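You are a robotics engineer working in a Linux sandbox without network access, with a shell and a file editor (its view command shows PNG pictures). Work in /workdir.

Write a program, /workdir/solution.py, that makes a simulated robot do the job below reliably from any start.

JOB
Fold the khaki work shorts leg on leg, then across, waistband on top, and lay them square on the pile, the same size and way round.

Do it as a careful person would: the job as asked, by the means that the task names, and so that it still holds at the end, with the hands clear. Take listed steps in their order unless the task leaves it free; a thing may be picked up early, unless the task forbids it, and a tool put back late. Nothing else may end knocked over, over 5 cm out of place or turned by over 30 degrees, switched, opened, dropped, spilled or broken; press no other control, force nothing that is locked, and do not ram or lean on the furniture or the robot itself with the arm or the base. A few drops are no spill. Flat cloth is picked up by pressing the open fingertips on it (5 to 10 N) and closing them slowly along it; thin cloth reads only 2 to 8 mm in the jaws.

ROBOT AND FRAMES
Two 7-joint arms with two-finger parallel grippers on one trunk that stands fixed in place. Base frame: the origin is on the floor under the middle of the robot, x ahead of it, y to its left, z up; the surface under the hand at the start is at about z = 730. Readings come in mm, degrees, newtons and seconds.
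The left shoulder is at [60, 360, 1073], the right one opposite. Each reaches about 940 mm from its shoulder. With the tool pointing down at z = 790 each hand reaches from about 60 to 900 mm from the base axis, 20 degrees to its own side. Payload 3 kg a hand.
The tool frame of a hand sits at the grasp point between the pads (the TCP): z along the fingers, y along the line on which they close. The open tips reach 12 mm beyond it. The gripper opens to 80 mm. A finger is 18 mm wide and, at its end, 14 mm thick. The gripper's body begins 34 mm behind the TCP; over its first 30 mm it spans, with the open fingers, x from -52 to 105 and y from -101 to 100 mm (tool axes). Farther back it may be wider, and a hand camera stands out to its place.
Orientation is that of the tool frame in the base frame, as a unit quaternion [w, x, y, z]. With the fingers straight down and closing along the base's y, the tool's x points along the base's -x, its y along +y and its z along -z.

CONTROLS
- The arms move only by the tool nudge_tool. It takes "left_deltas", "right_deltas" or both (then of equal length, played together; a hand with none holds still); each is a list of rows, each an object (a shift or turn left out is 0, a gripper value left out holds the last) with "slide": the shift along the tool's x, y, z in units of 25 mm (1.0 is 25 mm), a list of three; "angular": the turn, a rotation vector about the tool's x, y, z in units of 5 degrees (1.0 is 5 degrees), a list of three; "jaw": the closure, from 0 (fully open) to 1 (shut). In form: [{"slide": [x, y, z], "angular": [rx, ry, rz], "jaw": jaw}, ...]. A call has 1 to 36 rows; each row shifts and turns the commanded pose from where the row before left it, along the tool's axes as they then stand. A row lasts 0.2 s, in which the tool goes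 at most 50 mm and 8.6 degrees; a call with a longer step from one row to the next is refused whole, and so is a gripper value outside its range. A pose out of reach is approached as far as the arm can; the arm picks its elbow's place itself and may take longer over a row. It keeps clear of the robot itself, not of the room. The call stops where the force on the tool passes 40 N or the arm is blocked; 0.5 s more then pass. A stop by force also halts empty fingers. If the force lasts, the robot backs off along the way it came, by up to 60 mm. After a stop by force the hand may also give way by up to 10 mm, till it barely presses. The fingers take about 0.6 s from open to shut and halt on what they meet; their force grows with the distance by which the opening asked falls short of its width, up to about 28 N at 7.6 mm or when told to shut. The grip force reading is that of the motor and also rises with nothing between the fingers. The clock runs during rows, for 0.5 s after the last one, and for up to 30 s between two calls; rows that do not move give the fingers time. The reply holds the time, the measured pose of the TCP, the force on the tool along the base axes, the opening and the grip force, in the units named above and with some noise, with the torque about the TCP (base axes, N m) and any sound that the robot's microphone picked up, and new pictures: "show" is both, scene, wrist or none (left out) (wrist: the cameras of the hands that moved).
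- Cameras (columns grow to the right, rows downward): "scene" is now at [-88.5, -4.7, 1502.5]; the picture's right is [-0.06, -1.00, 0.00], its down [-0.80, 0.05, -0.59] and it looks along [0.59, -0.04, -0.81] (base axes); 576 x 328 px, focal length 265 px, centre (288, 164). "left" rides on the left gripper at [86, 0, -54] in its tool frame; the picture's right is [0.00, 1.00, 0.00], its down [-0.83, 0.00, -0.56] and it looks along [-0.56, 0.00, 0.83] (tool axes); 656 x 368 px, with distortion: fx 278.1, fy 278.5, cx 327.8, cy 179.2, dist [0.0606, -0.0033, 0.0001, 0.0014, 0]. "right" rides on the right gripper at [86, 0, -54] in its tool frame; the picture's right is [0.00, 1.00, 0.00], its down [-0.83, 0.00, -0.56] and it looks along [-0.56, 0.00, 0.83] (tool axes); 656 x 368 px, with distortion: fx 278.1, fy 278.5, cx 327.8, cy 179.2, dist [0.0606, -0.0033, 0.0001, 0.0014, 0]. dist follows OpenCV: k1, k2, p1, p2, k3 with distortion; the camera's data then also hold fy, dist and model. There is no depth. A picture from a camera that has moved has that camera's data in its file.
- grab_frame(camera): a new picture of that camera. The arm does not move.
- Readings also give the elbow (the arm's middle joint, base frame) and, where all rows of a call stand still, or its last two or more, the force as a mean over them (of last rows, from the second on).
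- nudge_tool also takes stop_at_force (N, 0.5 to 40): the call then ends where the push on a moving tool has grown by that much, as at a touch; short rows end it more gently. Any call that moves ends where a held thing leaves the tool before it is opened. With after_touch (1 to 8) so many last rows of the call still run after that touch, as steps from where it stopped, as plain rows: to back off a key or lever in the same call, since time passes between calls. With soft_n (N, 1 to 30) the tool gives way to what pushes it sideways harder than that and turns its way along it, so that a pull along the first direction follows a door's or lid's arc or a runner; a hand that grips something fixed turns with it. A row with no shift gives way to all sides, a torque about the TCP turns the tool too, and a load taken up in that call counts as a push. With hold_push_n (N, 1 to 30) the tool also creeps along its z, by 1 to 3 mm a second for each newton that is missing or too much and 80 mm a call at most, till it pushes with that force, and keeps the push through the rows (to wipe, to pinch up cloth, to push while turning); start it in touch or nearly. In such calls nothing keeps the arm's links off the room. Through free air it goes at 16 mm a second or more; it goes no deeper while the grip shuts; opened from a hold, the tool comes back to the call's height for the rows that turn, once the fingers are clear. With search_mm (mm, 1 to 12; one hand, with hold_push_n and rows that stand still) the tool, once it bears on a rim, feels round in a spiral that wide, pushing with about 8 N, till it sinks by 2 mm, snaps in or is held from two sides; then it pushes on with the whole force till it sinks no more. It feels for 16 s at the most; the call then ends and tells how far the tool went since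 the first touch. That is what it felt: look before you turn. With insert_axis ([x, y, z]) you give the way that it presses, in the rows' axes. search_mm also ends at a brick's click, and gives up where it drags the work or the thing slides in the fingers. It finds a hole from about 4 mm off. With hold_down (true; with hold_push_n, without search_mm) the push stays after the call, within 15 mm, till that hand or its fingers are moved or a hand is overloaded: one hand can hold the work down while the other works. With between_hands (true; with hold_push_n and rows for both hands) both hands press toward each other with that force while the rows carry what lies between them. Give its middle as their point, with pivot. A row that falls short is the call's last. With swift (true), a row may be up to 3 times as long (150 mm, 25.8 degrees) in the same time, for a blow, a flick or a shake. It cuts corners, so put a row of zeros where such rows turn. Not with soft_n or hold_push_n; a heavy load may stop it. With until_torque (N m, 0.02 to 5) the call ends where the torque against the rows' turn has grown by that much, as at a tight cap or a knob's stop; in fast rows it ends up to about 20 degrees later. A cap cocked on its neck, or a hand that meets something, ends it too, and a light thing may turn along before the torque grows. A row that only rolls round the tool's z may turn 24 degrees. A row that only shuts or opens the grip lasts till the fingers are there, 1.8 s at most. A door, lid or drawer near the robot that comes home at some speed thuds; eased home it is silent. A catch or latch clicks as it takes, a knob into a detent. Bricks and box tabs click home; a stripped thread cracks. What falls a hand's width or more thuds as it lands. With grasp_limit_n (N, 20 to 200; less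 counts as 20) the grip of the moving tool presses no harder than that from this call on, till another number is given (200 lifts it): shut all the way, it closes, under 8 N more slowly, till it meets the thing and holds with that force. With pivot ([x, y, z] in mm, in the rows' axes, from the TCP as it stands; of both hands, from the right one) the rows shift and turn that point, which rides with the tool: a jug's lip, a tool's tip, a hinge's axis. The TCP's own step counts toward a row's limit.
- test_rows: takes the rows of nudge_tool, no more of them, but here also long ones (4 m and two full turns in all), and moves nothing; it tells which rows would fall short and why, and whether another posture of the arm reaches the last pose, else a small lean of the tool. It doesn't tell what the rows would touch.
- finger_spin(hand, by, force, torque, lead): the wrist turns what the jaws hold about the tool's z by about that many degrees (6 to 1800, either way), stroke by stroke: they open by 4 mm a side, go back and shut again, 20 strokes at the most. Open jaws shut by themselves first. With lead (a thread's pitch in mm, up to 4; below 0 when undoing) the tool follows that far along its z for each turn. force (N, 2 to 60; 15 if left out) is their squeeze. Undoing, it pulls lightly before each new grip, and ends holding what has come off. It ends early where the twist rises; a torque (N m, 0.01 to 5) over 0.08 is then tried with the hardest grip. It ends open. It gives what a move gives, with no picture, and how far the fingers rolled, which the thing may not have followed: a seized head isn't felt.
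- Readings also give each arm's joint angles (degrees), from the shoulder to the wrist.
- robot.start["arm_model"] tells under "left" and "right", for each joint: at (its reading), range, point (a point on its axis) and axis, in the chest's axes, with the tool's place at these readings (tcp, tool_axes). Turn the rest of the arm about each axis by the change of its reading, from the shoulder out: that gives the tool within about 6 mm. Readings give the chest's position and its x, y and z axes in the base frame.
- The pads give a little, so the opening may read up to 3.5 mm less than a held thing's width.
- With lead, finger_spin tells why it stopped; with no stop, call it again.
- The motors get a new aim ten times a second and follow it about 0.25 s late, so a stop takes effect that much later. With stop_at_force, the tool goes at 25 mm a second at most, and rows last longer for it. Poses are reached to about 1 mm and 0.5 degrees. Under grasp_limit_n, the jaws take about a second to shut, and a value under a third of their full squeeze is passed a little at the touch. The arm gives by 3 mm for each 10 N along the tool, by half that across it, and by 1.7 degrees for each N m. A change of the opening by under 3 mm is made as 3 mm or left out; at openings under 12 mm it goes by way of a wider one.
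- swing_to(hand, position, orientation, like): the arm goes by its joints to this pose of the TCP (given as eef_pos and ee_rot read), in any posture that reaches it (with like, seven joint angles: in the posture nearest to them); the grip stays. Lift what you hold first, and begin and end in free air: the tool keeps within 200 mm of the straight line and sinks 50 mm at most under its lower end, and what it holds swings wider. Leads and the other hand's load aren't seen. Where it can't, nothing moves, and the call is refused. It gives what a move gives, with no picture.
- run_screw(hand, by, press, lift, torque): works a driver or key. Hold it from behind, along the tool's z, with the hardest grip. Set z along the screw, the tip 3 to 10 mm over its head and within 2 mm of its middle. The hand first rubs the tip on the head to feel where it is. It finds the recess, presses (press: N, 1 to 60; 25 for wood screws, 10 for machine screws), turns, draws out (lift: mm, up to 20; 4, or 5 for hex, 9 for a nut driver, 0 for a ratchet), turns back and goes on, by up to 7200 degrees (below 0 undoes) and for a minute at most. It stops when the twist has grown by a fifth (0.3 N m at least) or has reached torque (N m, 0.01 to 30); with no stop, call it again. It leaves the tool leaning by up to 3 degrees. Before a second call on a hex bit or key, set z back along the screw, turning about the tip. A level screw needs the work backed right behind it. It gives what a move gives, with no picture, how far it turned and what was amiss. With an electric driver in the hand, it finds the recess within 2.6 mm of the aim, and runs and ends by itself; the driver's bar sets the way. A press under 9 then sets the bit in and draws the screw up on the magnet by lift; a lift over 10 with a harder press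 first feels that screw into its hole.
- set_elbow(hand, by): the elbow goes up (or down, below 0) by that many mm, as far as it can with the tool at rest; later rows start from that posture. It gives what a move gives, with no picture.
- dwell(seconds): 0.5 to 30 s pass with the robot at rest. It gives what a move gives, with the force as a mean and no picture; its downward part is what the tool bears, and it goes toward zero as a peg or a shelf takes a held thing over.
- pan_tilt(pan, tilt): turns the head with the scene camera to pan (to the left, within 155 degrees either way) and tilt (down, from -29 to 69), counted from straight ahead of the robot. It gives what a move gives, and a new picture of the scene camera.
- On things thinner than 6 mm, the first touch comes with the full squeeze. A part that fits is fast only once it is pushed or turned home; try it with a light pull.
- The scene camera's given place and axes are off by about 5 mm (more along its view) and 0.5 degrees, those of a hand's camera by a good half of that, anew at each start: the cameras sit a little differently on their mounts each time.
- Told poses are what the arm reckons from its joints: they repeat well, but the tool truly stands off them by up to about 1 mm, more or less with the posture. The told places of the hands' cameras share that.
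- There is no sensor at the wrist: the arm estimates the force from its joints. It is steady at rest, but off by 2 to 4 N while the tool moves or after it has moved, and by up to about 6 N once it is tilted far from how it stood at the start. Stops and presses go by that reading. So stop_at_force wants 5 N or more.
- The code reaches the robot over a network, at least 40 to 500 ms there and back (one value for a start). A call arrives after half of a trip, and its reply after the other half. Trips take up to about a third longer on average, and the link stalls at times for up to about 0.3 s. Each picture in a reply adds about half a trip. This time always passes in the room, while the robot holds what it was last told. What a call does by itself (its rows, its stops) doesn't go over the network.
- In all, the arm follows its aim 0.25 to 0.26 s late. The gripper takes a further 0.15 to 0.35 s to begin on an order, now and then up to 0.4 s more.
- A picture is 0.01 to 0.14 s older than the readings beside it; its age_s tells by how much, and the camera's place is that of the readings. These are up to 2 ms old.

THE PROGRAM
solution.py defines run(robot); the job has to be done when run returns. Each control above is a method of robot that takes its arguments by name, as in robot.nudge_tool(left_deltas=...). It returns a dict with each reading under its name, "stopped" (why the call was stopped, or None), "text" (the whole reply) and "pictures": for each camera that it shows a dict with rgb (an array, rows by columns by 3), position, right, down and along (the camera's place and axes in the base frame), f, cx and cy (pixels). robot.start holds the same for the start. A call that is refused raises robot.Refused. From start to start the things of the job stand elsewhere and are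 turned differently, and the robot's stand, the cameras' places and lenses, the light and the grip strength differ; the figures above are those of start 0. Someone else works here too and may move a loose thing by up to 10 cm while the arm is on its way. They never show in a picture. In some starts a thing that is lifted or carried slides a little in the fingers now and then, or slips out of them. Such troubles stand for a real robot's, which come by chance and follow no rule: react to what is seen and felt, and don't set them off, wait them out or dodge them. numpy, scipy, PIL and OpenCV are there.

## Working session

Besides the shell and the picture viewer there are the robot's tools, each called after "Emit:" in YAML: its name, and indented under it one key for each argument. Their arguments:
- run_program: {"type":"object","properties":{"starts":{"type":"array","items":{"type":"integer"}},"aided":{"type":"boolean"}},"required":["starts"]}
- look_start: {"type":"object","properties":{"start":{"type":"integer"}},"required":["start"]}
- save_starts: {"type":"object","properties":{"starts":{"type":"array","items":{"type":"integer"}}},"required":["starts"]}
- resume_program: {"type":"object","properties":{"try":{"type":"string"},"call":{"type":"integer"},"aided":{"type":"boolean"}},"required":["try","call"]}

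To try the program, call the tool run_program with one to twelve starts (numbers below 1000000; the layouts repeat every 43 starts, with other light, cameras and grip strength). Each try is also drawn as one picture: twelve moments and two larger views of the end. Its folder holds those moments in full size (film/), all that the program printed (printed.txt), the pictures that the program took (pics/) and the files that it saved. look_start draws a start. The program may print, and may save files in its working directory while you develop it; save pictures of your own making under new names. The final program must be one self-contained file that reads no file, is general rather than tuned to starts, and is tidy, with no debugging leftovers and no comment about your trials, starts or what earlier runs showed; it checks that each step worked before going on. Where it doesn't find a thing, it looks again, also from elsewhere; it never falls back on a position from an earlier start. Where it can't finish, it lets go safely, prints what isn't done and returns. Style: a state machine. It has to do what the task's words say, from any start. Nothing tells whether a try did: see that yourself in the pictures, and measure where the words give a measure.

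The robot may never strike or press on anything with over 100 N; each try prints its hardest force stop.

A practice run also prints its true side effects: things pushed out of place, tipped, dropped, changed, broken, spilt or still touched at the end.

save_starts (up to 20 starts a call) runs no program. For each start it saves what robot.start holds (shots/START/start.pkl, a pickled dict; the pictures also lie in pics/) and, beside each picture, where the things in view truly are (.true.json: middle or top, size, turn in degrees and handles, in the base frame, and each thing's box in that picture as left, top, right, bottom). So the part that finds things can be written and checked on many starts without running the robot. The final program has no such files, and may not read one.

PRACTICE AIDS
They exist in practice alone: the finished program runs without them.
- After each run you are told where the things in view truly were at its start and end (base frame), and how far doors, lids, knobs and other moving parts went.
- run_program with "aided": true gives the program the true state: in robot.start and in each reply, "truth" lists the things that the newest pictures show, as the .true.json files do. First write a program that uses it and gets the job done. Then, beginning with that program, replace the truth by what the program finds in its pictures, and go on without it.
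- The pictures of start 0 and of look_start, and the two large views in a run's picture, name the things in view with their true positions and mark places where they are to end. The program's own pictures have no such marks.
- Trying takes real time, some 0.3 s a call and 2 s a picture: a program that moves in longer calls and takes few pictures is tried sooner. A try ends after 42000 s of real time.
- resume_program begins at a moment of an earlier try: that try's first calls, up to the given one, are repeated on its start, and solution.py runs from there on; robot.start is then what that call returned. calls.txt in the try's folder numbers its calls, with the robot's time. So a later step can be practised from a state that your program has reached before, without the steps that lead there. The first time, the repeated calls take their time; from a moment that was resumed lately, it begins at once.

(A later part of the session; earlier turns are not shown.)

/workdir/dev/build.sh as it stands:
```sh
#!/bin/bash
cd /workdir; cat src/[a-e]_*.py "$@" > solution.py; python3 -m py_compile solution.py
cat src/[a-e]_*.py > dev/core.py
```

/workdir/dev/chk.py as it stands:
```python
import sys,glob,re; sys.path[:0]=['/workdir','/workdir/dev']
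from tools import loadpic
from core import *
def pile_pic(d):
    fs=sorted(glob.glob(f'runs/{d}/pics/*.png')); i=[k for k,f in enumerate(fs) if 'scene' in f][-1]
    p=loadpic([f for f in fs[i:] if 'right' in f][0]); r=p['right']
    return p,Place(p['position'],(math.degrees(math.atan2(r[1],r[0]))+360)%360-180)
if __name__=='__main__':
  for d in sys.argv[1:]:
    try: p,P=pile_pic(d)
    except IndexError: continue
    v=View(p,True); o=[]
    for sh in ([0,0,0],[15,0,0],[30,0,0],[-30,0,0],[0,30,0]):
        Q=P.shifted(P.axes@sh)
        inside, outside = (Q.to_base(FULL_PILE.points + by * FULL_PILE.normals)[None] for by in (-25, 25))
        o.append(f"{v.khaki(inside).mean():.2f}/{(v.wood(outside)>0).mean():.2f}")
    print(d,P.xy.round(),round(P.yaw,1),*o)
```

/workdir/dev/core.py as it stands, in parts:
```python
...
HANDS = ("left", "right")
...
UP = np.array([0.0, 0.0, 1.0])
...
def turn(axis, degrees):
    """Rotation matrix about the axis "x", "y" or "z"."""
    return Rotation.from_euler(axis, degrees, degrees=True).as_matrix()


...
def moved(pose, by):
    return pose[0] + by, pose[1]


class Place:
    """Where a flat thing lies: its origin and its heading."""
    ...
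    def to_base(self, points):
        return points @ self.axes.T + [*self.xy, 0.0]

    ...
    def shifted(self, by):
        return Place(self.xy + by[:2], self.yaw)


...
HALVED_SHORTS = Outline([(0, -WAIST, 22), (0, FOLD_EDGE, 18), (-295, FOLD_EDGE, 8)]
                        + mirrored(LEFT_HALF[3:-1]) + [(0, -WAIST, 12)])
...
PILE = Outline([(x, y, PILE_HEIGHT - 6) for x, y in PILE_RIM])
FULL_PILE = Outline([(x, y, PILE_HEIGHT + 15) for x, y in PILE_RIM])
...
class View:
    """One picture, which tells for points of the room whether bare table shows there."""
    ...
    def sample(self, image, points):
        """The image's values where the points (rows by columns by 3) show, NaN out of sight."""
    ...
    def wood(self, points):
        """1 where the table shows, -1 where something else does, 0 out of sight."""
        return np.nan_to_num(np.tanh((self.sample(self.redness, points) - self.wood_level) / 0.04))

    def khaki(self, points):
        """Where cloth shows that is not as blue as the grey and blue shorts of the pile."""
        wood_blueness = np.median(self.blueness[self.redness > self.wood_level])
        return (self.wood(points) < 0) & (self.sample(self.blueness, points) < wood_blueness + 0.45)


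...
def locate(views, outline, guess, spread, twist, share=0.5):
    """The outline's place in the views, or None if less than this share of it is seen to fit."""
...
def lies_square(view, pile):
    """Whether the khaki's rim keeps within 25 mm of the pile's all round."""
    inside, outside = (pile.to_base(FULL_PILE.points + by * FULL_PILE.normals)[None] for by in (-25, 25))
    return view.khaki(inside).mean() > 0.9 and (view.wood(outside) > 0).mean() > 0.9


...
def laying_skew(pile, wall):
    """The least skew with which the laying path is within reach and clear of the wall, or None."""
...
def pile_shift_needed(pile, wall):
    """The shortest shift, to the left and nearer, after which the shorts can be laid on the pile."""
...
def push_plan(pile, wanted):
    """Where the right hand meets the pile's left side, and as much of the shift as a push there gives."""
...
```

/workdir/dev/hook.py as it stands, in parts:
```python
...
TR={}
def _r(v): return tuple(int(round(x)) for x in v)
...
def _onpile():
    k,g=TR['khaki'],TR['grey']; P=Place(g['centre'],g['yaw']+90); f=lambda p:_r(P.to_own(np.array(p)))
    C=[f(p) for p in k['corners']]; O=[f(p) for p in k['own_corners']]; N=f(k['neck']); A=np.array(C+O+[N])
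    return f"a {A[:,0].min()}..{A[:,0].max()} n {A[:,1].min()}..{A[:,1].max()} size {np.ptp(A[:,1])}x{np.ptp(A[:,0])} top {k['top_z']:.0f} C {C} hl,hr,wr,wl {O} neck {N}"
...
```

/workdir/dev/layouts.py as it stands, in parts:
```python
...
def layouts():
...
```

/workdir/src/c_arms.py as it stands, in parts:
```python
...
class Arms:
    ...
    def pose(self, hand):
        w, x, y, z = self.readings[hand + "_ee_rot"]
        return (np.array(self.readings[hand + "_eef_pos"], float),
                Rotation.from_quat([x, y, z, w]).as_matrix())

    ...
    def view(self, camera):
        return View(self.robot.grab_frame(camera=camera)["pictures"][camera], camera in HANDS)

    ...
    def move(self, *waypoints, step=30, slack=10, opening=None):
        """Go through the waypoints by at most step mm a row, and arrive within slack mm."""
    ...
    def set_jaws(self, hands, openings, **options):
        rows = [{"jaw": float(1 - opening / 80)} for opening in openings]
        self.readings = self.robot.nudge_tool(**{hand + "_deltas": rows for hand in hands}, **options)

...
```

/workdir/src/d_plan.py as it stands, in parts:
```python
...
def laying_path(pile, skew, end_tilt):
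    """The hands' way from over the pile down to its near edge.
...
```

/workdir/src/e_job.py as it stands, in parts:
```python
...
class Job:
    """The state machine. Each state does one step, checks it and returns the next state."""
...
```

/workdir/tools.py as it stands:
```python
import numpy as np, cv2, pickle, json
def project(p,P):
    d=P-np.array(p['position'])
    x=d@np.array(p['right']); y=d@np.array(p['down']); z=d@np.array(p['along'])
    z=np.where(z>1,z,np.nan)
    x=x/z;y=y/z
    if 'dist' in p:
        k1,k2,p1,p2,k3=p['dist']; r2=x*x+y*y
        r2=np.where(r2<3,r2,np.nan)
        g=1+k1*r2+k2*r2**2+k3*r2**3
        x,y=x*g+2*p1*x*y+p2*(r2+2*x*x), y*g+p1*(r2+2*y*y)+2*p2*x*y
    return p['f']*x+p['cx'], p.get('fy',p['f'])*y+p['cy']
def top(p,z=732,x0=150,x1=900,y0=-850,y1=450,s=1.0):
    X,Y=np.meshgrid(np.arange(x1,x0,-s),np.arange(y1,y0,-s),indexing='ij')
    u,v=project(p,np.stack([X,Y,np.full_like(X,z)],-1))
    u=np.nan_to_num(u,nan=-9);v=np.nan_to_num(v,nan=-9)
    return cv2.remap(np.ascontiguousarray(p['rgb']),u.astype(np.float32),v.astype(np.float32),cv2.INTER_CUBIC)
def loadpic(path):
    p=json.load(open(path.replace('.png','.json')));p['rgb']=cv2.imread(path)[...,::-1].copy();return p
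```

Emit:
run_program:
  starts: [33,34,23]
  aided: true

```text
start 33: the program ran to its end; ended at 135 s after 64 calls; force stops 0; side effects: none; picture: runs/080_start33/film.png
truly, at the start (base frame, mm): khaki work shorts middle [593.0, 178.0, 733.0], its own corners (two of the hem, then the upper outer ends) [[358.0, 497.0, 736.0], [353.0, -137.0, 736.0], [833.0, -22.0, 737.0], [836.0, 371.0, 741.0]], the middle of its top edge [835.0, 176.0, 732.0], 100% lying open; folded grey shorts middle [605.0, -466.0, 754.0], turned -67.0 degrees; folded blue shorts middle [590.0, -454.0, 738.0], turned -70.0 degrees
truly, at the end (base frame, mm): khaki work shorts middle [569.0, -460.0, 772.0], its own corners (two of the hem, then the upper outer ends) [[653.0, -614.0, 759.0], [697.0, -595.0, 766.0], [736.0, -449.0, 766.0], [737.0, -444.0, 781.0]], the middle of its top edge [662.0, -271.0, 772.0], 32% lying open; folded grey shorts middle [605.0, -466.0, 754.0], turned -67.0 degrees; folded blue shorts middle [590.0, -454.0, 738.0], turned -70.0 degrees
   SWING 8.1 right (62, 13, -11, 132, -8, 14, 21)
   swing right (5, -8, -9, 127, -2, 62, -3) -> (62, 13, -11, 132, -8, 14, 21) 5.1s off 1 w 80.0
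   ! 12.3 ['right hand out of reach, approached as far as the arm can: row 10 (row 10: the arm is stretched; short by 40.0 mm and 0.0 degrees)']
take_corners 12.3 w 80.0 80.0 f 0.1 0.1
   SWING 35.2 right (62, 13, -11, 130, -5, 21, 18)
   swing right (32, -10, -36, 126, -6, 62, 0) -> (62, 13, -11, 130, -5, 21, 18) 3.3s off 1 w 80.0
take_corners 61.0 w 3.4 2.2 f 20.4 23.0
   drag [-15.  20.]
   fold q (8, 51, -3, 95, 4, 19, 0) (76, 74, -10, 52, -5, 38, 41)
   RIGHT_HEM (816, 138) 4.8 sh 1.00 err (-2, -7) moved (48, -23)
   SWING 85.9 right (3, 5, 18, 116, -2, 59, -72)
   swing right (57, -18, -51, 126, -43, 64, -87) -> (3, 5, 18, 116, -2, 59, -72) 4.3s off 1 w 80.0
   SWING 88.8 left (14, 5, 12, 116, -1, 59, -60)
   swing left (17, -9, -21, 127, -4, 61, -1) -> (14, 5, 12, 116, -1, 59, -60) 2.9s off 1 w 80.0
   HALVED_SHORTS (824, 131) 3.2 sh 0.96 TRUE yaw 3.0 at (819, 127) wl-wr (14, 7, 14) hl-hr (28, 13, 13) neck (5, -4, 736) top 758
   shut 7.8 9.4 f 25.2 23.3
take_across 107.3 w 7.4 9.1 f 23.0 23.0
   wall 898.0 pile [ 597.9 -472.1] 23.9 skew 15 drawn (0, 0)
   FULL_PILE (601, -467) 22.9 sh 0.57 err (-4, -1) -0.1
   q (-33, -14, 30, 130, -19, 52, -107)
RESULT 130.2 a -154..130 n -155..157 size 312x284 top 800 C [(-137, 154, 792), (-154, -131, 778), (34, -155, 766), (129, 157, 772)] hl,hr,wr,wl [(-14, -155, 759), (34, -155, 766), (127, -36, 766), (130, -31, 781)] neck (129, 157, 772)
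   drawn (0, 0, 0) overhang (3, 5)
Done.

start 34: the program ran to its end; ended at 168 s after 76 calls; force stops 0; side effects: none; picture: runs/080_start34/film.png
truly, at the start (base frame, mm): khaki work shorts middle [583.0, -80.0, 733.0], its own corners (two of the hem, then the upper outer ends) [[329.0, 224.0, 737.0], [362.0, -409.0, 736.0], [835.0, -265.0, 737.0], [813.0, 127.0, 741.0]], the middle of its top edge [825.0, -67.0, 732.0], 100% lying open; folded grey shorts middle [599.0, -671.0, 754.0], turned -94.0 degrees; folded blue shorts middle [590.0, -667.0, 738.0], turned -97.0 degrees
truly, at the end (base frame, mm): khaki work shorts middle [542.0, -665.0, 772.0], its own corners (two of the hem, then the upper outer ends) [[552.0, -811.0, 764.0], [576.0, -852.0, 763.0], [690.0, -741.0, 766.0], [685.0, -740.0, 779.0]], the middle of its top edge [718.0, -552.0, 774.0], 31% lying open; folded grey shorts middle [561.0, -683.0, 754.0], turned -101.0 degrees; folded blue shorts middle [559.0, -675.0, 738.0], turned -104.0 degrees
   SWING 6.8 right (54, 20, -3, 113, 2, 54, 7)
   swing right (0, -8, -4, 127, -1, 62, -4) -> (54, 20, -3, 113, 2, 54, 7) 4.9s off 1 w 80.0
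take_corners 36.7 w 5.6 2.9 f 16.9 9.2
   drag [  0. 205.]
   fold q (-1, 49, 2, 99, -9, 17, 12) (76, 73, -8, 54, -5, 35, 36)
   RIGHT_HEM (808, 182) 8.5 sh 1.00 err (2, -1) moved (22, -13)
   SWING 100.9 right (0, 8, 24, 112, -4, 60, -71)
   swing right (29, -16, -34, 128, -36, 72, -72) -> (0, 8, 24, 112, -4, 60, -71) 4.7s off 0 w 80.0
   SWING 103.5 left (26, 1, -2, 120, 0, 58, -59)
   swing left (12, -8, -16, 126, -2, 62, -2) -> (26, 1, -2, 120, 0, 58, -59) 2.6s off 0 w 80.0
   HALVED_SHORTS (809, 172) 7.4 sh 0.99 TRUE yaw 7.0 at (810, 169) wl-wr (2, 7, 15) hl-hr (5, 16, 13) neck (3, -6, 741) top 759
   shut 7.7 10.9 f 19.1 23.7
take_across 123.6 w 7.5 8.7 f 19.2 18.0
   wall 896.0 pile [ 515.3 -545.1] -7.7 skew 25 drawn (-80, 127)
   FULL_PILE (506, -548) -5.3 sh 0.72 err (-14, -3) 2.7
   q (-135, 20, 133, 127, -41, 75, -68)
RESULT 148.9 a -134..138 n -164..158 size 322x272 top 803 C [(-134, -127, 779), (47, -164, 763), (127, 158, 774), (-123, 149, 796)] hl,hr,wr,wl [(16, -128, 764), (47, -164, 763), (138, -32, 766), (133, -32, 779)] neck (127, 158, 774)
   FULL_PILE (547, -686) -8.6 sh 0.72 err (-14, -3) 2.4
   drawn (-39, -11, 0) overhang (-9, -3)
Done.

start 23: the program ran to its end; ended at 121 s after 70 calls; force stops 0; side effects: none; picture: runs/080_start23/film.png
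truly, at the start (base frame, mm): khaki work shorts middle [533.0, 20.0, 733.0], its own corners (two of the hem, then the upper outer ends) [[279.0, 324.0, 737.0], [312.0, -309.0, 736.0], [785.0, -165.0, 737.0], [763.0, 227.0, 741.0]], the middle of its top edge [775.0, 33.0, 732.0], 100% lying open; folded grey shorts middle [576.0, -533.0, 754.0], turned -96.0 degrees; folded blue shorts middle [569.0, -526.0, 738.0], turned -99.0 degrees
truly, at the end (base frame, mm): khaki work shorts middle [545.0, -493.0, 771.0], its own corners (two of the hem, then the upper outer ends) [[564.0, -623.0, 764.0], [577.0, -646.0, 763.0], [696.0, -561.0, 767.0], [692.0, -557.0, 781.0]], the middle of its top edge [712.0, -369.0, 772.0], 31% lying open; folded grey shorts middle [565.0, -515.0, 754.0], turned -97.0 degrees; folded blue shorts middle [559.0, -508.0, 738.0], turned -99.0 degrees
   SWING 6.2 right (50, 20, 0, 113, 1, 54, 7)
   swing right (4, -8, -8, 127, -1, 62, -4) -> (50, 20, 0, 113, 1, 54, 7) 4.4s off 1 w 80.0
take_corners 28.4 w 3.0 2.7 f 22.8 23.1
   drag [ 0. 20.]
   fold q (9, 44, -1, 109, -10, 13, 21) (68, 61, 6, 69, -3, 55, 29)
   RIGHT_HEM (763, 98) 7.8 sh 0.81 err (0, 2) moved (25, -7)
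   SWING 76.7 right (31, -5, -14, 128, -2, 57, -78)
   swing right (21, -7, -23, 121, -29, 71, -74) -> (31, -5, -14, 128, -2, 57, -78) 3.0s off 1 w 79.6
   SWING 78.7 left (36, 1, -3, 121, 0, 58, -50)
   swing left (18, -9, -22, 127, -4, 62, -2) -> (36, 1, -3, 121, 0, 58, -50) 2.0s off 1 w 80.0
   HALVED_SHORTS (764, 89) 7.2 sh 0.99 TRUE yaw 7.1 at (765, 88) wl-wr (2, 4, 15) hl-hr (8, 18, 11) neck (4, -10, 738) top 756
   shut 9.1 9.9 f 23.2 18.3
take_across 96.6 w 7.8 9.1 f 20.7 17.3
   wall 846.0 pile [ 560.6 -513.7] -7.0 skew 30 drawn (-12, 18)
   FULL_PILE (554, -514) -5.1 sh 0.71 err (-11, 1) 1.9
   q (-93, -44, 75, 121, 19, 67, -110)
RESULT 117.6 a -132..136 n -135..163 size 298x268 top 795 C [(-132, -130, 765), (48, -135, 782), (128, 163, 772), (-125, 154, 783)] hl,hr,wr,wl [(12, -107, 764), (28, -129, 763), (136, -30, 767), (131, -26, 781)] neck (128, 163, 772)
   drawn (-12, 18, 0) overhang (-6, 0)
Done.
```

View /workdir/runs/079_start33/film.png

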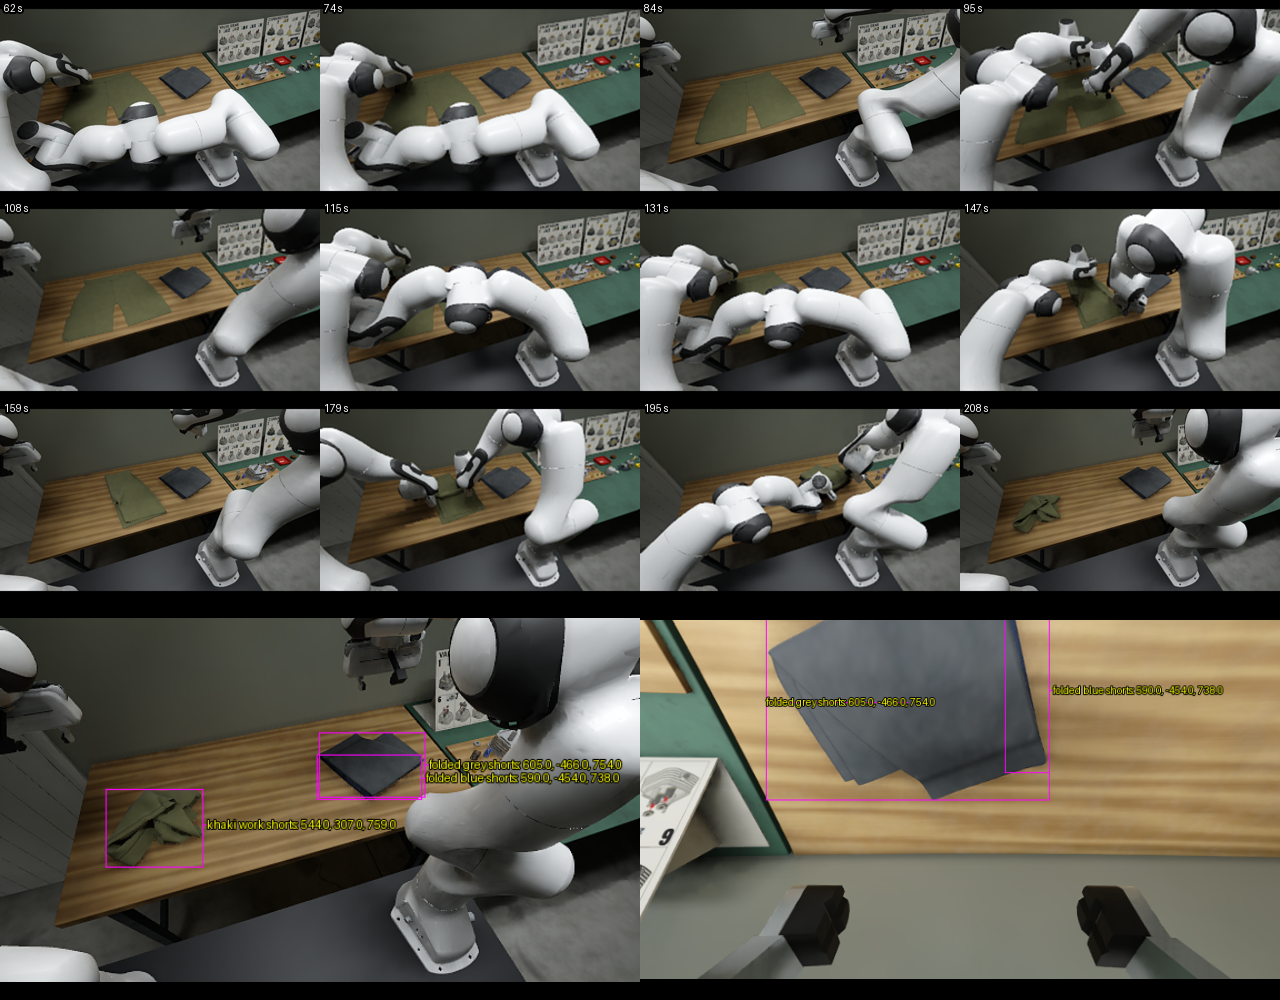

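```bash
cd /workdir; tail -22 runs/079_start33/calls.txt | tr '\n' ';'; ls runs/079_start33/film runs/079_start33/pics | tr '\n' ' '
```

```text
82 162.1 s swing_to;83 164.2 s swing_to;84 164.3 s grab_frame;85 164.5 s grab_frame;86 166.6 s nudge_tool;87 167.7 s nudge_tool;88 168.7 s nudge_tool;89 171.3 s nudge_tool;90 175.5 s nudge_tool;91 176.5 s nudge_tool;92 179.1 s nudge_tool;93 181.8 s nudge_tool;94 182.9 s pan_tilt;95 186.7 s nudge_tool;96 192.1 s nudge_tool;97 194.8 s nudge_tool;98 195.9 s nudge_tool;99 197.5 s nudge_tool;100 199.1 s nudge_tool;101 204.1 s nudge_tool;102 204.1 s grab_frame;103 208.4 s nudge_tool;runs/079_start33/film: 00_62s.png 01_74s.png 02_84s.png 03_95s.png 04_108s.png 05_115s.png 06_131s.png 07_147s.png 08_159s.png 09_179s.png 10_195s.png 11_208s.png  runs/079_start33/pics: 055_right.json 055_right.png 056_scene.json 056_scene.png 060_right.json 060_right.png 071_right.json 071_right.png 072_scene.json 072_scene.png 076_right.json 076_right.png 084_left.json 084_left.png 095_right.json 095_right.png 104_right.json 104_right.png 105_scene.json 105_scene.png 108_left.json 108_left.png 109_right.json 109_right.png 120_scene.json 120_scene.png 129_right.json 129_right.png 
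```

```bash
cd /workdir; cat > dev/rel1.py <<'E'
def dev_run(self):
    arms=self.arms; arms.wall=896; self.pile=Place((604.5,-466.4),21.7)
    def show(tag):
        arms.view('left'); arms.view('right'); arms.view('scene'); r=arms.readings
        print(tag,r['clock'],'w',r['left_width'],r['right_width'],'L',_r(r['left_eef_pos']),'R',_r(r['right_eef_pos']),'qL',_r(r['left_joint angles']),'F',r['left_force'], _onpile() if 'grey' in TR else '')
    path=laying_path(self.pile,15,18)
    show('laid')
    arms.set_jaws(HANDS, [40, 40]); show('open')
    arms.move({hand: moved(pose, 20 * UP - 60 * pose[1][:, 2]) for hand, pose in path[-1].items()},slack=math.inf); show('back')
    for hand in reversed(HANDS):
        away = self.pile.axes @ [60, 80 if hand == "left" else -20, 170]
        arms.move({hand: moved(path[-1][hand], away)}, opening=80, slack=math.inf)
    show('away')
Job.run=dev_run
E
dev/build.sh dev/hook.py dev/rel1.py
```

```text
(no output)
```

Emit:
resume_program:
  try: "079_start33"
  call: 96
  aided: true

```text
start 33: the program ran to its end; ended at 199 s after 16 calls; force stops 0; side effects: none; picture: runs/081_start33/film.png
truly, at the start (base frame, mm): khaki work shorts middle [593.0, 178.0, 733.0], its own corners (two of the hem, then the upper outer ends) [[358.0, 497.0, 736.0], [353.0, -137.0, 736.0], [833.0, -22.0, 737.0], [836.0, 371.0, 741.0]], the middle of its top edge [835.0, 176.0, 732.0], 100% lying open; folded grey shorts middle [605.0, -466.0, 754.0], turned -67.0 degrees; folded blue shorts middle [590.0, -454.0, 738.0], turned -70.0 degrees
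truly, at the end (base frame, mm): khaki work shorts middle [588.0, -462.0, 772.0], its own corners (two of the hem, then the upper outer ends) [[679.0, -619.0, 749.0], [718.0, -589.0, 759.0], [749.0, -461.0, 763.0], [756.0, -447.0, 779.0]], the middle of its top edge [678.0, -277.0, 771.0], 32% lying open; folded grey shorts middle [605.0, -466.0, 754.0], turned -67.0 degrees; folded blue shorts middle [590.0, -454.0, 738.0], turned -70.0 degrees; outer valve spring middle [486.0, -820.0, 759.0], turned -90.0 degrees; flange nut middle [429.0, -780.0, 748.0], turned -90.0 degrees; stem seal middle [429.0, -825.0, 748.0], turned -90.0 degrees; spring retainer middle [547.0, -877.0, 748.0], turned -90.0 degrees; inner valve spring middle [486.0, -873.0, 759.0], turned -90.0 degrees; spring seat middle [429.0, -873.0, 752.0], turned -90.0 degrees
laid 191.4 w 6.2 6.9 L (470, -386, 803) R (537, -587, 805) qL (65, 67, -8, 66, -25, 10, 12) F [-0.9, -0.3, -2.6] a -116..145 n -170..146 size 316x261 top 825 C [(-100, 146, 802), (-116, -141, 791), (56, -157, 760), (141, 145, 774)] hl,hr,wr,wl [(8, -170, 750), (56, -157, 760), (134, -51, 764), (145, -41, 780)] neck (141, 145, 774)
open 193.3 w 40.2 39.8 L (470, -386, 803) R (537, -587, 805) qL (65, 67, -7, 66, -25, 10, 11) F [-2.5, 0.2, -2.1] a -126..145 n -170..146 size 316x271 top 819 C [(-111, 137, 799), (-126, -138, 797), (56, -157, 759), (141, 146, 770)] hl,hr,wr,wl [(8, -170, 750), (56, -157, 759), (135, -52, 764), (145, -41, 780)] neck (141, 146, 770)
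back 194.9 w 40.2 39.8 L (441, -361, 870) R (518, -592, 880) qL (69, 52, -10, 84, -27, 8, 14) F [-3.5, -0.2, -3.0] a -146..146 n -170..145 size 315x292 top 804 C [(-117, 138, 787), (-146, -137, 777), (56, -157, 759), (141, 145, 771)] hl,hr,wr,wl [(8, -170, 749), (56, -157, 759), (135, -52, 763), (146, -42, 779)] neck (141, 145, 771)
away 198.8 w 80.0 79.8 L (493, -292, 974) R (599, -582, 975) qL (55, 35, -1, 97, -25, 10, 2) F [-3.4, 0.0, -0.8] a -146..146 n -170..145 size 315x292 top 804 C [(-117, 138, 787), (-146, -137, 777), (56, -157, 759), (141, 145, 771)] hl,hr,wr,wl [(8, -170, 749), (56, -157, 759), (135, -52, 763), (146, -42, 779)] neck (141, 145, 771)
```

```bash
cd /workdir; cat > dev/rel2.py <<'E'
def dev_run(self):
    arms=self.arms; print(self.robot.start['text'][-900:])
    arms.view('left'); arms.view('right'); arms.view('scene'); r=arms.readings
    print(r['clock'],'w',r['left_width'],r['right_width'],'L',_r(r['left_eef_pos']),'R',_r(r['right_eef_pos']),'qL',_r(r['left_joint angles']),'F',r['left_force'], _onpile() if 'grey' in TR else '')
Job.run=dev_run
E
dev/build.sh dev/hook.py dev/rel2.py; python3 - <<'E'
import cv2,numpy as np
a=[cv2.resize(cv2.imread(f),(880,500)) for f in ('/workdir/runs/079_start33/film/10_195s.png','/workdir/runs/079_start33/pics/129_right.png','/workdir/runs/079_start33/pics/120_scene.png','/workdir/runs/079_start33/pics/108_left.png')]
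cv2.imwrite('/workdir/m0.png',np.vstack([np.hstack(a[:2]),np.hstack(a[2:])]))
E
```

```text
(no output)
```

Emit:
resume_program:
  try: "079_start33"
  call: 100
  aided: true

```text
start 33: the program ran to its end; ended at 198 s after 3 calls; force stops 0; side effects: none; picture: runs/082_start33/film.png
truly, at the start (base frame, mm): khaki work shorts middle [593.0, 178.0, 733.0], its own corners (two of the hem, then the upper outer ends) [[358.0, 497.0, 736.0], [353.0, -137.0, 736.0], [833.0, -22.0, 737.0], [836.0, 371.0, 741.0]], the middle of its top edge [835.0, 176.0, 732.0], 100% lying open; folded grey shorts middle [605.0, -466.0, 754.0], turned -67.0 degrees; folded blue shorts middle [590.0, -454.0, 738.0], turned -70.0 degrees
truly, at the end (base frame, mm): khaki work shorts middle [588.0, -462.0, 772.0], its own corners (two of the hem, then the upper outer ends) [[679.0, -619.0, 749.0], [718.0, -589.0, 759.0], [749.0, -461.0, 763.0], [756.0, -447.0, 779.0]], the middle of its top edge [678.0, -277.0, 771.0], 32% lying open; folded grey shorts middle [605.0, -466.0, 754.0], turned -67.0 degrees; folded blue shorts middle [590.0, -454.0, 738.0], turned -70.0 degrees; outer valve spring middle [486.0, -820.0, 759.0], turned -90.0 degrees; flange nut middle [429.0, -780.0, 748.0], turned -90.0 degrees; stem seal middle [429.0, -825.0, 748.0], turned -90.0 degrees; spring retainer middle [547.0, -877.0, 748.0], turned -90.0 degrees; inner valve spring middle [486.0, -873.0, 759.0], turned -90.0 degrees; spring seat middle [429.0, -873.0, 752.0], turned -90.0 degrees
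clock: 197.9
left_eef_pos: [492.2, -291.6, 974.9]
left_ee_rot: [0.326, 0.585, 0.74, -0.054]
left_force: [-2.8, 0.9, -2.1]
left_wrist_torque: [-0.21, -0.39, 0.12]
left_width: 80.0
left_finger_force: 0.1
left_joint angles: [55.0, 34.9, -0.1, 97.1, -25.1, 10.6, 1.5]
left_elbow: [201.9, 156.9, 1285.1]
right_eef_pos: [599.0, -583.7, 974.6]
right_ee_rot: [-0.129, 0.803, -0.575, 0.088]
right_force: [1.4, -1.0, -0.7]
right_wrist_torque: [0.12, 0.23, 0.15]
right_width: 79.8
right_finger_force: 0.1
right_joint angles: [-48.8, 8.9, 24.9, 127.6, 16.7, 32.5, -146.7]
right_elbow: [167.0, -428.9, 1373.8]
left joints allow a turn about the tool's z of: [230.0, -170.0]
chest position: [-0.1, -0.1, 1073.1]
chest axes: [[1.0, 0.0, 0.0], [0.0, 1.0, 0.0002], [0.0, -0.0002, 1.0]]
head pan, tilt: [-18.1, 52.0]
197.9 w 80.0 79.8 L (492, -292, 975) R (599, -584, 975) qL (55, 35, 0, 97, -25, 11, 2) F [-2.8, 0.9, -2.1] a -146..146 n -170..145 size 315x292 top 803 C [(-117, 138, 787), (-146, -137, 777), (56, -157, 759), (141, 145, 771)] hl,hr,wr,wl [(8, -170, 749), (56, -157, 759), (135, -52, 763), (146, -42, 779)] neck (141, 145, 771)
```

View /workdir/m0.png

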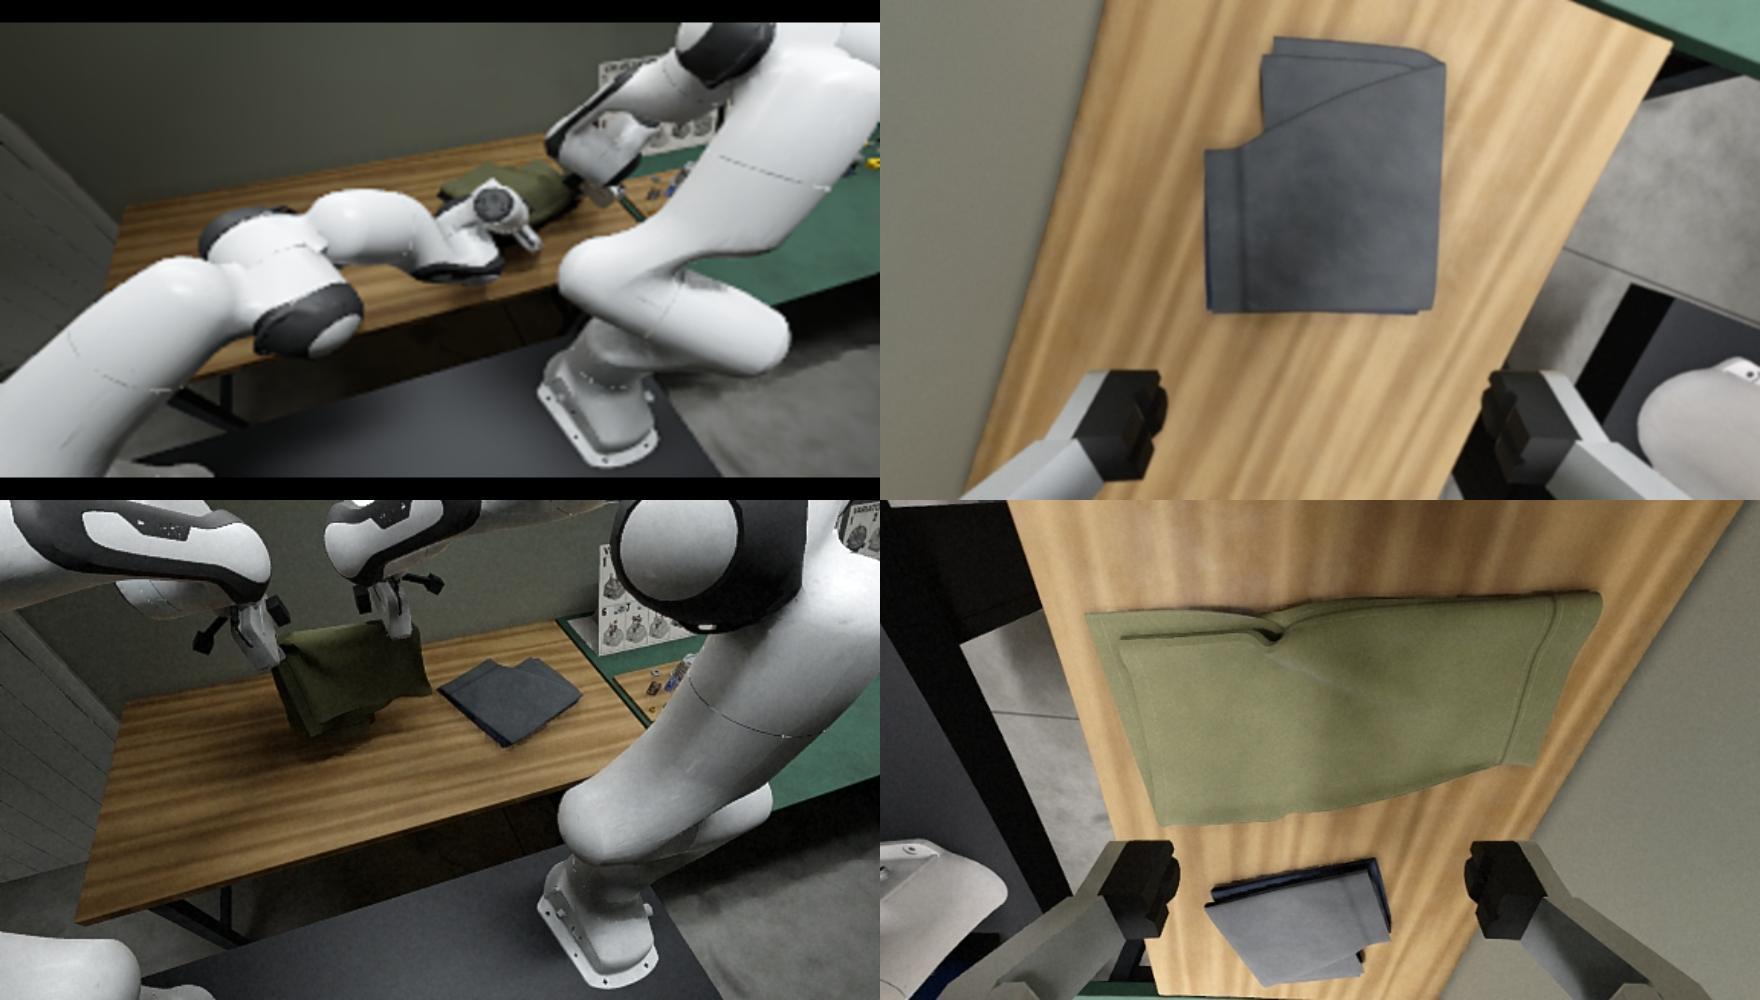

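```bash
cd /workdir; dev/build.sh; cat > dev/col.py <<'E'
import sys,glob,re; sys.path[:0]=['/workdir','/workdir/dev']
from tools import loadpic
from core import *
from chk import pile_pic
for d in sorted(glob.glob('runs/0[678]*')):
    d=d[5:]; fs=sorted(glob.glob(f'runs/{d}/pics/*.png'))
    try:
        i=max(k for k in range(len(fs)-1) if 'left' in fs[k] and 'right' in fs[k+1] and 'scene' in fs[k-1] and k>3)
        pic,P=pile_pic(d)
    except Exception as e: continue
    before=View(loadpic(fs[i-2]),True); half=View(loadpic(fs[i+1]),True); after=View(pic,True)
    pts=P.to_base(PILE.points-25*PILE.normals)[None]
    c=np.array(half.camera['position']); 
    S=locate([half],HALVED_SHORTS,Place((800,120),5),150,15,0.4)
    if not S: print(d,'no S'); continue
    hp=S.to_base(HALVED_SHORTS.points-25*HALVED_SHORTS.normals)[None]
    wb=lambda v:np.median(v.blueness[v.redness>v.wood_level])
    f=lambda v,p:np.nanpercentile(v.sample(v.blueness,p),[3,50,97]).round(2)
    print(d,'wood',round(wb(before),2),round(wb(half),2),round(wb(after),2),'pile',f(before,pts),'halved',f(half,hp),'after',f(after,pts))
E
python3 dev/col.py 2>&1 | tail -30; cat dev/layouts.py | head -20; ls shots | wc -l; python3 - <<'E'
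import pickle,glob
s=pickle.load(open(sorted(glob.glob('/workdir/shots/*/start.pkl'))[0],'rb'))
print([j['range'] for j in s['arm_model']['right']['joints']] if 'joints' in s['arm_model']['right'] else s['arm_model']['right'])
E
```

```text
063_start16 wood -0.52 -0.61 -0.54 pile [-0.09 -0.06 -0.03] halved [-0.6  -0.5  -0.42] after [-0.55 -0.48 -0.43]
063_start5 wood -0.56 -0.63 -0.57 pile [-0.11 -0.08 -0.06] halved [-0.58 -0.52 -0.44] after [-0.61 -0.46 -0.42]
063_start9 wood -0.42 -0.53 -0.43 pile [-0.03  0.01  0.03] halved [-0.5  -0.42 -0.36] after [-0.49 -0.42 -0.36]
064_start20 wood -0.4 -0.45 -0.41 pile [0.03 0.06 0.08] halved [-0.43 -0.36 -0.25] after [-0.44 -0.31 -0.28]
064_start21 wood -0.56 -0.6 -0.55 pile [-0.11 -0.08 -0.06] halved [-0.6  -0.52 -0.4 ] after [-0.59 -0.49 -0.45]
064_start22 wood -0.51 -0.58 -0.51 pile [-0.09 -0.05 -0.02] halved [-0.56 -0.48 -0.42] after [-0.55 -0.47 -0.42]
064_start23 wood -0.46 -0.55 -0.48 pile [-0.04 -0.01  0.  ] halved [-0.52 -0.45 -0.37] after [-0.51 -0.42 -0.39]
064_start24 wood -0.5 -0.59 -0.51 pile [-0.06 -0.03 -0.01] halved [-0.56 -0.5  -0.42] after [-0.54 -0.45 -0.4 ]
064_start25 wood -0.39 -0.51 -0.41 pile [0.01 0.04 0.06] halved [-0.48 -0.39 -0.33] after [-0.46 -0.39 -0.33]
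073_start26 wood -0.44 -0.53 -0.45 pile [-0.05 -0.02 -0.01] halved [-0.52 -0.44 -0.37] after [-0.49 -0.37 -0.33]
073_start27 wood -0.4 -0.5 -0.41 pile [-0.03 -0.01  0.  ] halved [-0.48 -0.41 -0.31] after [-0.47 -0.36 -0.32]
073_start28 wood -0.45 -0.53 -0.46 pile [-0.02 -0.    0.01] halved [-0.49 -0.43 -0.32] after [-0.48 -0.38 -0.33]
073_start29 wood -0.5 -0.56 -0.5 pile [-0.07 -0.05 -0.03] halved [-0.54 -0.45 -0.4 ] after [-0.54 -0.44 -0.4 ]
073_start30 wood -0.46 -0.55 -0.48 pile [-0.04 -0.02  0.01] halved [-0.56 -0.47 -0.38] after [-0.51 -0.42 -0.36]
073_start31 wood -0.46 -0.51 -0.47 pile [-0.02  0.    0.02] halved [-0.49 -0.42 -0.34] after [-0.51 -0.4  -0.36]
074_start32 wood -0.5 -0.58 -0.52 pile [-0.09 -0.05 -0.02] halved [-0.59 -0.49 -0.42] after [-0.57 -0.45 -0.39]
074_start34 wood -0.44 -0.48 -0.44 pile [0.02 0.04 0.06] halved [-0.46 -0.4  -0.34] after [-0.46 -0.35 -0.31]
074_start35 wood -0.5 -0.59 -0.51 pile [-0.09 -0.05 -0.04] halved [-0.57 -0.48 -0.41] after [-0.56 -0.43 -0.37]
074_start36 wood -0.57 -0.65 -0.59 pile [-0.18 -0.13 -0.1 ] halved [-0.65 -0.56 -0.5 ] after [-0.62 -0.52 -0.47]
074_start37 wood -0.53 -0.61 -0.54 pile [-0.1  -0.07 -0.06] halved [-0.58 -0.52 -0.44] after [-0.57 -0.48 -0.42]
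075_start33 wood -0.41 -0.5 -0.42 pile [0.03 0.05 0.07] halved [-0.48 -0.39 -0.34] after [-0.44 -0.37 -0.34]
079_start33 wood -0.32 -0.41 -0.33 pile [0.02 0.04 0.05] halved [-0.42 -0.32 -0.27] after [0.02 0.04 0.05]
080_start23 wood -0.46 -0.54 -0.48 pile [-0.04 -0.01  0.01] halved [-0.51 -0.44 -0.37] after [-0.52 -0.42 -0.38]
080_start33 wood -0.4 -0.5 -0.42 pile [0.03 0.05 0.07] halved [-0.48 -0.39 -0.3 ] after [-0.46 -0.38 -0.34]
080_start34 wood -0.44 -0.48 -0.44 pile [0.02 0.04 0.06] halved [-0.45 -0.39 -0.34] after [-0.45 -0.36 -0.32]
import json,glob,math,numpy as np
def layouts():
    out=[]
    for s in range(20):
        T=json.load(open(glob.glob(f'/workdir/shots/{s}/pics/*scene.true.json')[0]))['things']
        k=[t for t in T if 'khaki' in t['name']][0]; g=[t for t in T if 'grey' in t['name']]
        hl,hr,wr,wl=[np.array(c[:2]) for c in k['own_corners']]
        n=hl-hr; yaw=math.degrees(math.atan2(n[1],n[0]))-90
        out.append((s,(wl+wr)/2,yaw,hl,hr,wr,wl,(np.array(g[0]['centre'][:2]),g[0]['yaw']+90) if g else None))
    return out
if __name__=='__main__':
    for s,o,yaw,hl,hr,wr,wl,p in layouts(): print(s,o.round(),round(yaw,1),'hl',hl,'hr',hr,'wr',wr,'pile',p)
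20
{'at': [8.74, -0.86, 7.49, 135.97, 0.18, 44.85, 16.08], 'range': [[-164.0, 164.0], [-99.0, 99.0], [-164.0, 164.0], [6.0, 174.0], [-164.0, 164.0], [-33.0, 179.0], [-209.0, 119.0]], 'point': [[60.0, -360.0, 0.0], [60.0, -360.0, 0.0], [55.3, -360.7, 316.0], [134.5, -337.7, 317.2], [450.9, -246.0, 103.3], [450.9, -246.0, 103.3], [535.5, -221.6, -3.7]], 'axis': [[0.0, 0.0, 1.0], [-0.1519, 0.9884, 0.0], [-0.0148, -0.0023, 0.9999], [-0.2794, 0.9602, -0.002], [0.6779, 0.1958, -0.7086], [-0.2773, 0.9608, 0.0003], [0.0003, 0.0004, -1.0]], 'slides': [False, False, False, False, False, False, False], 'tcp': [535.6, -221.5, -103.7], 'tool_axes': [[-1.0, -0.0003, -0.0003], [-0.0003, 1.0, 0.0004], [0.0003, 0.0004, -1.0]]}
```

```bash
cd /workdir; sed -i 's/wood_blueness + 0.45/wood_blueness + 0.25/' src/b_vision.py; dev/build.sh; python3 dev/ontop.py 064_start2{0,1,2,3,4,5} 073_start{26,27,28,29,30,31} 074_start3{2,4,5,6,7} 075_start33 080_start{23,33,34} | grep -v pushed; cat > dev/sq.py <<'E'
import sys,glob; sys.path[:0]=['/workdir','/workdir/dev']
from core import *
from chk import pile_pic
for d in sys.argv[1:]:
    d=d.split('/')[-1]
    try: p,P=pile_pic(d)
    except IndexError: continue
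    v=View(p,True); i,o=(P.to_base(FULL_PILE.points+by*FULL_PILE.normals)[None] for by in (-25,25))
    print(d,round(v.khaki(i).mean(),2),round((v.wood(o)>0).mean(),2),lies_square(v,P),end=' | ')
E
python3 dev/sq.py runs/058* runs/063* runs/064* runs/073* runs/074* runs/075* runs/079* runs/080*
```

```text
064_start20: near -144 far 134 right -155 left 156 size 311x278
064_start21: near -151 far 143 right -152 left 162 size 314x294
064_start22: near -145 far 139 right -160 left 159 size 319x284
064_start23: near -145 far 134 right -140 left 164 size 304x279
064_start24: near -146 far 132 right -155 left 159 size 314x278
064_start25: near -141 far 136 right -140 left 161 size 301x277
073_start26: near -148 far 138 right -147 left 164 size 311x286
073_start27: near -144 far 142 right -160 left 150 size 310x286
073_start28: near -146 far 137 right -162 left 160 size 322x283
073_start29: near -146 far 135 right -152 left 157 size 309x281
073_start30: near -148 far 134 right -160 left 156 size 316x282
073_start31: near -147 far 134 right -163 left 154 size 317x281
074_start32: near -143 far 141 right -156 left 147 size 303x284
074_start34: near -150 far 137 right -157 left 160 size 317x287
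074_start35: near -151 far 133 right -156 left 161 size 317x284
074_start36: near -147 far 140 right -162 left 159 size 321x287
074_start37: near -146 far 136 right -157 left 161 size 318x282
075_start33: near -153 far 144 right -163 left 159 size 322x297
080_start23: near -143 far 135 right -152 left 160 size 312x278
080_start33: near -155 far 148 right -164 left 170 size 334x303
080_start34: near -145 far 137 right -158 left 158 size 316x282
058_start0 0.99 0.99 True | 058_start17 0.99 0.99 True | 058_start44 0.99 1.0 True | 058_start47 0.99 1.0 True | 058_start50 0.99 0.97 True | 058_start55 0.99 0.99 True | 063_start16 0.99 1.0 True | 063_start5 1.0 1.0 True | 063_start9 0.99 1.0 True | 064_start20 0.99 1.0 True | 064_start21 1.0 1.0 True | 064_start22 1.0 1.0 True | 064_start23 0.98 1.0 True | 064_start24 0.99 1.0 True | 064_start25 1.0 0.98 True | 073_start26 0.98 1.0 True | 073_start27 0.99 1.0 True | 073_start28 0.99 1.0 True | 073_start29 0.99 1.0 True | 073_start30 1.0 1.0 True | 073_start31 0.99 1.0 True | 074_start32 0.98 1.0 True | 074_start33 0.2 0.14 False | 074_start34 0.99 1.0 True | 074_start35 0.98 1.0 True | 074_start36 1.0 1.0 True | 074_start37 1.0 1.0 True | 075_start33 0.99 0.98 True | 079_start33 0.0 1.0 False | 080_start23 0.99 1.0 True | 080_start33 1.0 1.0 True | 080_start34 0.99 1.0 True | 
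```

```bash
cd /workdir; cat > dev/draw2.py <<'E'
import sys; sys.path[:0]=['/workdir','/workdir/dev']
from core import *
from layouts import layouts
L=[(s,p[0],p[1],900 if o[0]>805 else 850) for s,o,yaw,hl,hr,wr,wl,p in layouts() if p]
L+=[(22,(601,-516),5,900),(23,(576,-533),-6,850),(25,(651,-471),-17,900),(26,(499,-563),6,850),(27,(538,-513),14,850),(28,(481,-519),12,850),(29,(512,-569),-2,850),(30,(512,-454),10,850),(31,(518,-537),-18,850),(32,(524,-515),-10,850),(33,(605,-466),23,900),(34,(599,-671),-4,900),(35,(509,-521),-6,850),(36,(555,-587),-9,850),(37,(516,-550),5,850),(99,(620,-690),-15,900),(98,(580,-690),10,850),(97,(600,-600),-18,850)]
def new(pile,wall,A=18):
    way=turn('z',pile.yaw+A)[:,1]
    shifts=sorted((d*way-[n,0,0] for d in range(0,300,10) for n in (0,10,20,30)),key=lambda s:np.linalg.norm(s)+4*abs(s@turn('z',pile.yaw+A)[:,0]))
    for s in shifts:
        if laying_skew(pile.shifted(s),wall): return s+10*way
def rest(pile,s):
    s=1.05*s
    if np.linalg.norm(s)<25: return np.linalg.norm(s)
    _,w=push_plan(Place(pile.xy,pile.yaw-2),-s); f,l,_=w@pile.axes
    return np.linalg.norm(s+pile.axes@[0.75*f,l,0])
for s,xy,yaw,wall in L:
    P=Place(np.array(xy)-[3,0],yaw); wall-=3
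    if laying_skew(P,wall): continue
    o=pile_shift_needed(P,wall); n=new(P,wall)
    print(s,P.xy,round(yaw),wall,'old',o[:2].round(),round(rest(P,o)),'new',n[:2].round(),round(rest(P,n)))
E
time python3 dev/draw2.py
```

```text
2 [ 577. -552.] -9 847 old [-30.  28.] 25 new [-16.  40.] 9
3 [ 581. -673.] -3 847 old [-75. 118.] 39 new [-39. 145.] 12
4 [ 557. -548.] -1 847 old [-19.  18.] 13 new [-6. 19.] 21
8 [ 589. -495.] -21 847 old [-26.  50.] 28 new [-27.  50.] 30
10 [ 565. -570.] -10 897 old [-32.  38.] 26 new [-8. 59.] 5
11 [ 645. -508.] 2 897 old [-35.  26.] 24 new [-31.  85.] 7
15 [ 583. -595.] 2 847 old [-50.  52.] 28 new [-24.  66.] 6
17 [ 585. -574.] -22 847 old [-34. 129.] 40 new [-20. 140.] 26
18 [ 538. -542.] 24 847 old [-44.  18.] 19 new [-20.  22.] 2
19 [ 553. -546.] 2 847 old [-20.  17.] 13 new [-7. 19.] 21
23 [ 573. -533.] -6 847 old [-17.  19.] 13 new [-12.  59.] 5
25 [ 648. -471.] -17 897 old [-35.  79.] 33 new [-32.  90.] 28
29 [ 509. -569.] -2 847 old [-19.  18.] 13 new [-6. 19.] 21
31 [ 515. -537.] -18 847 old [-13.  20.] 13 new [ 0. 30.] 2
34 [ 596. -671.] -4 897 old [-77. 128.] 41 new [-39. 155.] 13
36 [ 552. -587.] -9 847 old [-36.  47.] 28 new [-9. 59.] 5
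99 [ 617. -690.] -15 897 old [-67. 205.] 52 new [-14. 260.] 21
98 [ 577. -690.] 10 847 old [-119.  126.] 42 new [-75. 141.] 13
97 [ 597. -600.] -18 847 old [-44. 138.] 41 new [-30. 170.] 26
real	0m2.037s
user	0m1.971s
sys	0m0.038s
```

```bash
cd /workdir; cat > dev/p33.py <<'E'
import sys,glob; sys.path[:0]=['/workdir','/workdir/dev']
from tools import *
from core import *
out=[]
for d in ('080_start33','079_start33'):
    fs=sorted(glob.glob(f'runs/{d}/pics/*.png'))
    i=max(k for k in range(len(fs)-1) if 'left' in fs[k] and 'right' in fs[k+1] and 'scene' in fs[k-1] and k>3)
    p=loadpic(fs[i-2]); v=View(p,True); P=locate([v],PILE,Place((600,-466),22),110,20,0.4); print(d,fs[i-2],P.xy,P.yaw,v.wood_level)
    im=p['rgb'][...,::-1].copy(); m=cv2.cvtColor(np.clip(128+(v.redness-v.wood_level)*800,0,255).astype(np.uint8),cv2.COLOR_GRAY2BGR)
    u,w=project(p,P.to_base(PILE.points))
    for a,b in zip(u,w): im[int(round(b)),int(round(a))]=(0,0,255); m[int(round(b)),int(round(a))]=(0,0,255)
    out.append(np.hstack([cv2.resize(x[:300,130:530],None,fx=1.8,fy=1.8,interpolation=cv2.INTER_NEAREST) for x in (im,m)]))
cv2.imwrite('m0.png',np.vstack(out))
E
python3 dev/p33.py
```

```text
080_start33 runs/080_start33/pics/053_right.png [ 603.95044968 -467.00825101] 21.99628823945813 0.11119795
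079_start33 runs/079_start33/pics/104_right.png [ 604.47567703 -466.39331682] 21.70395106628783 0.09190202
```

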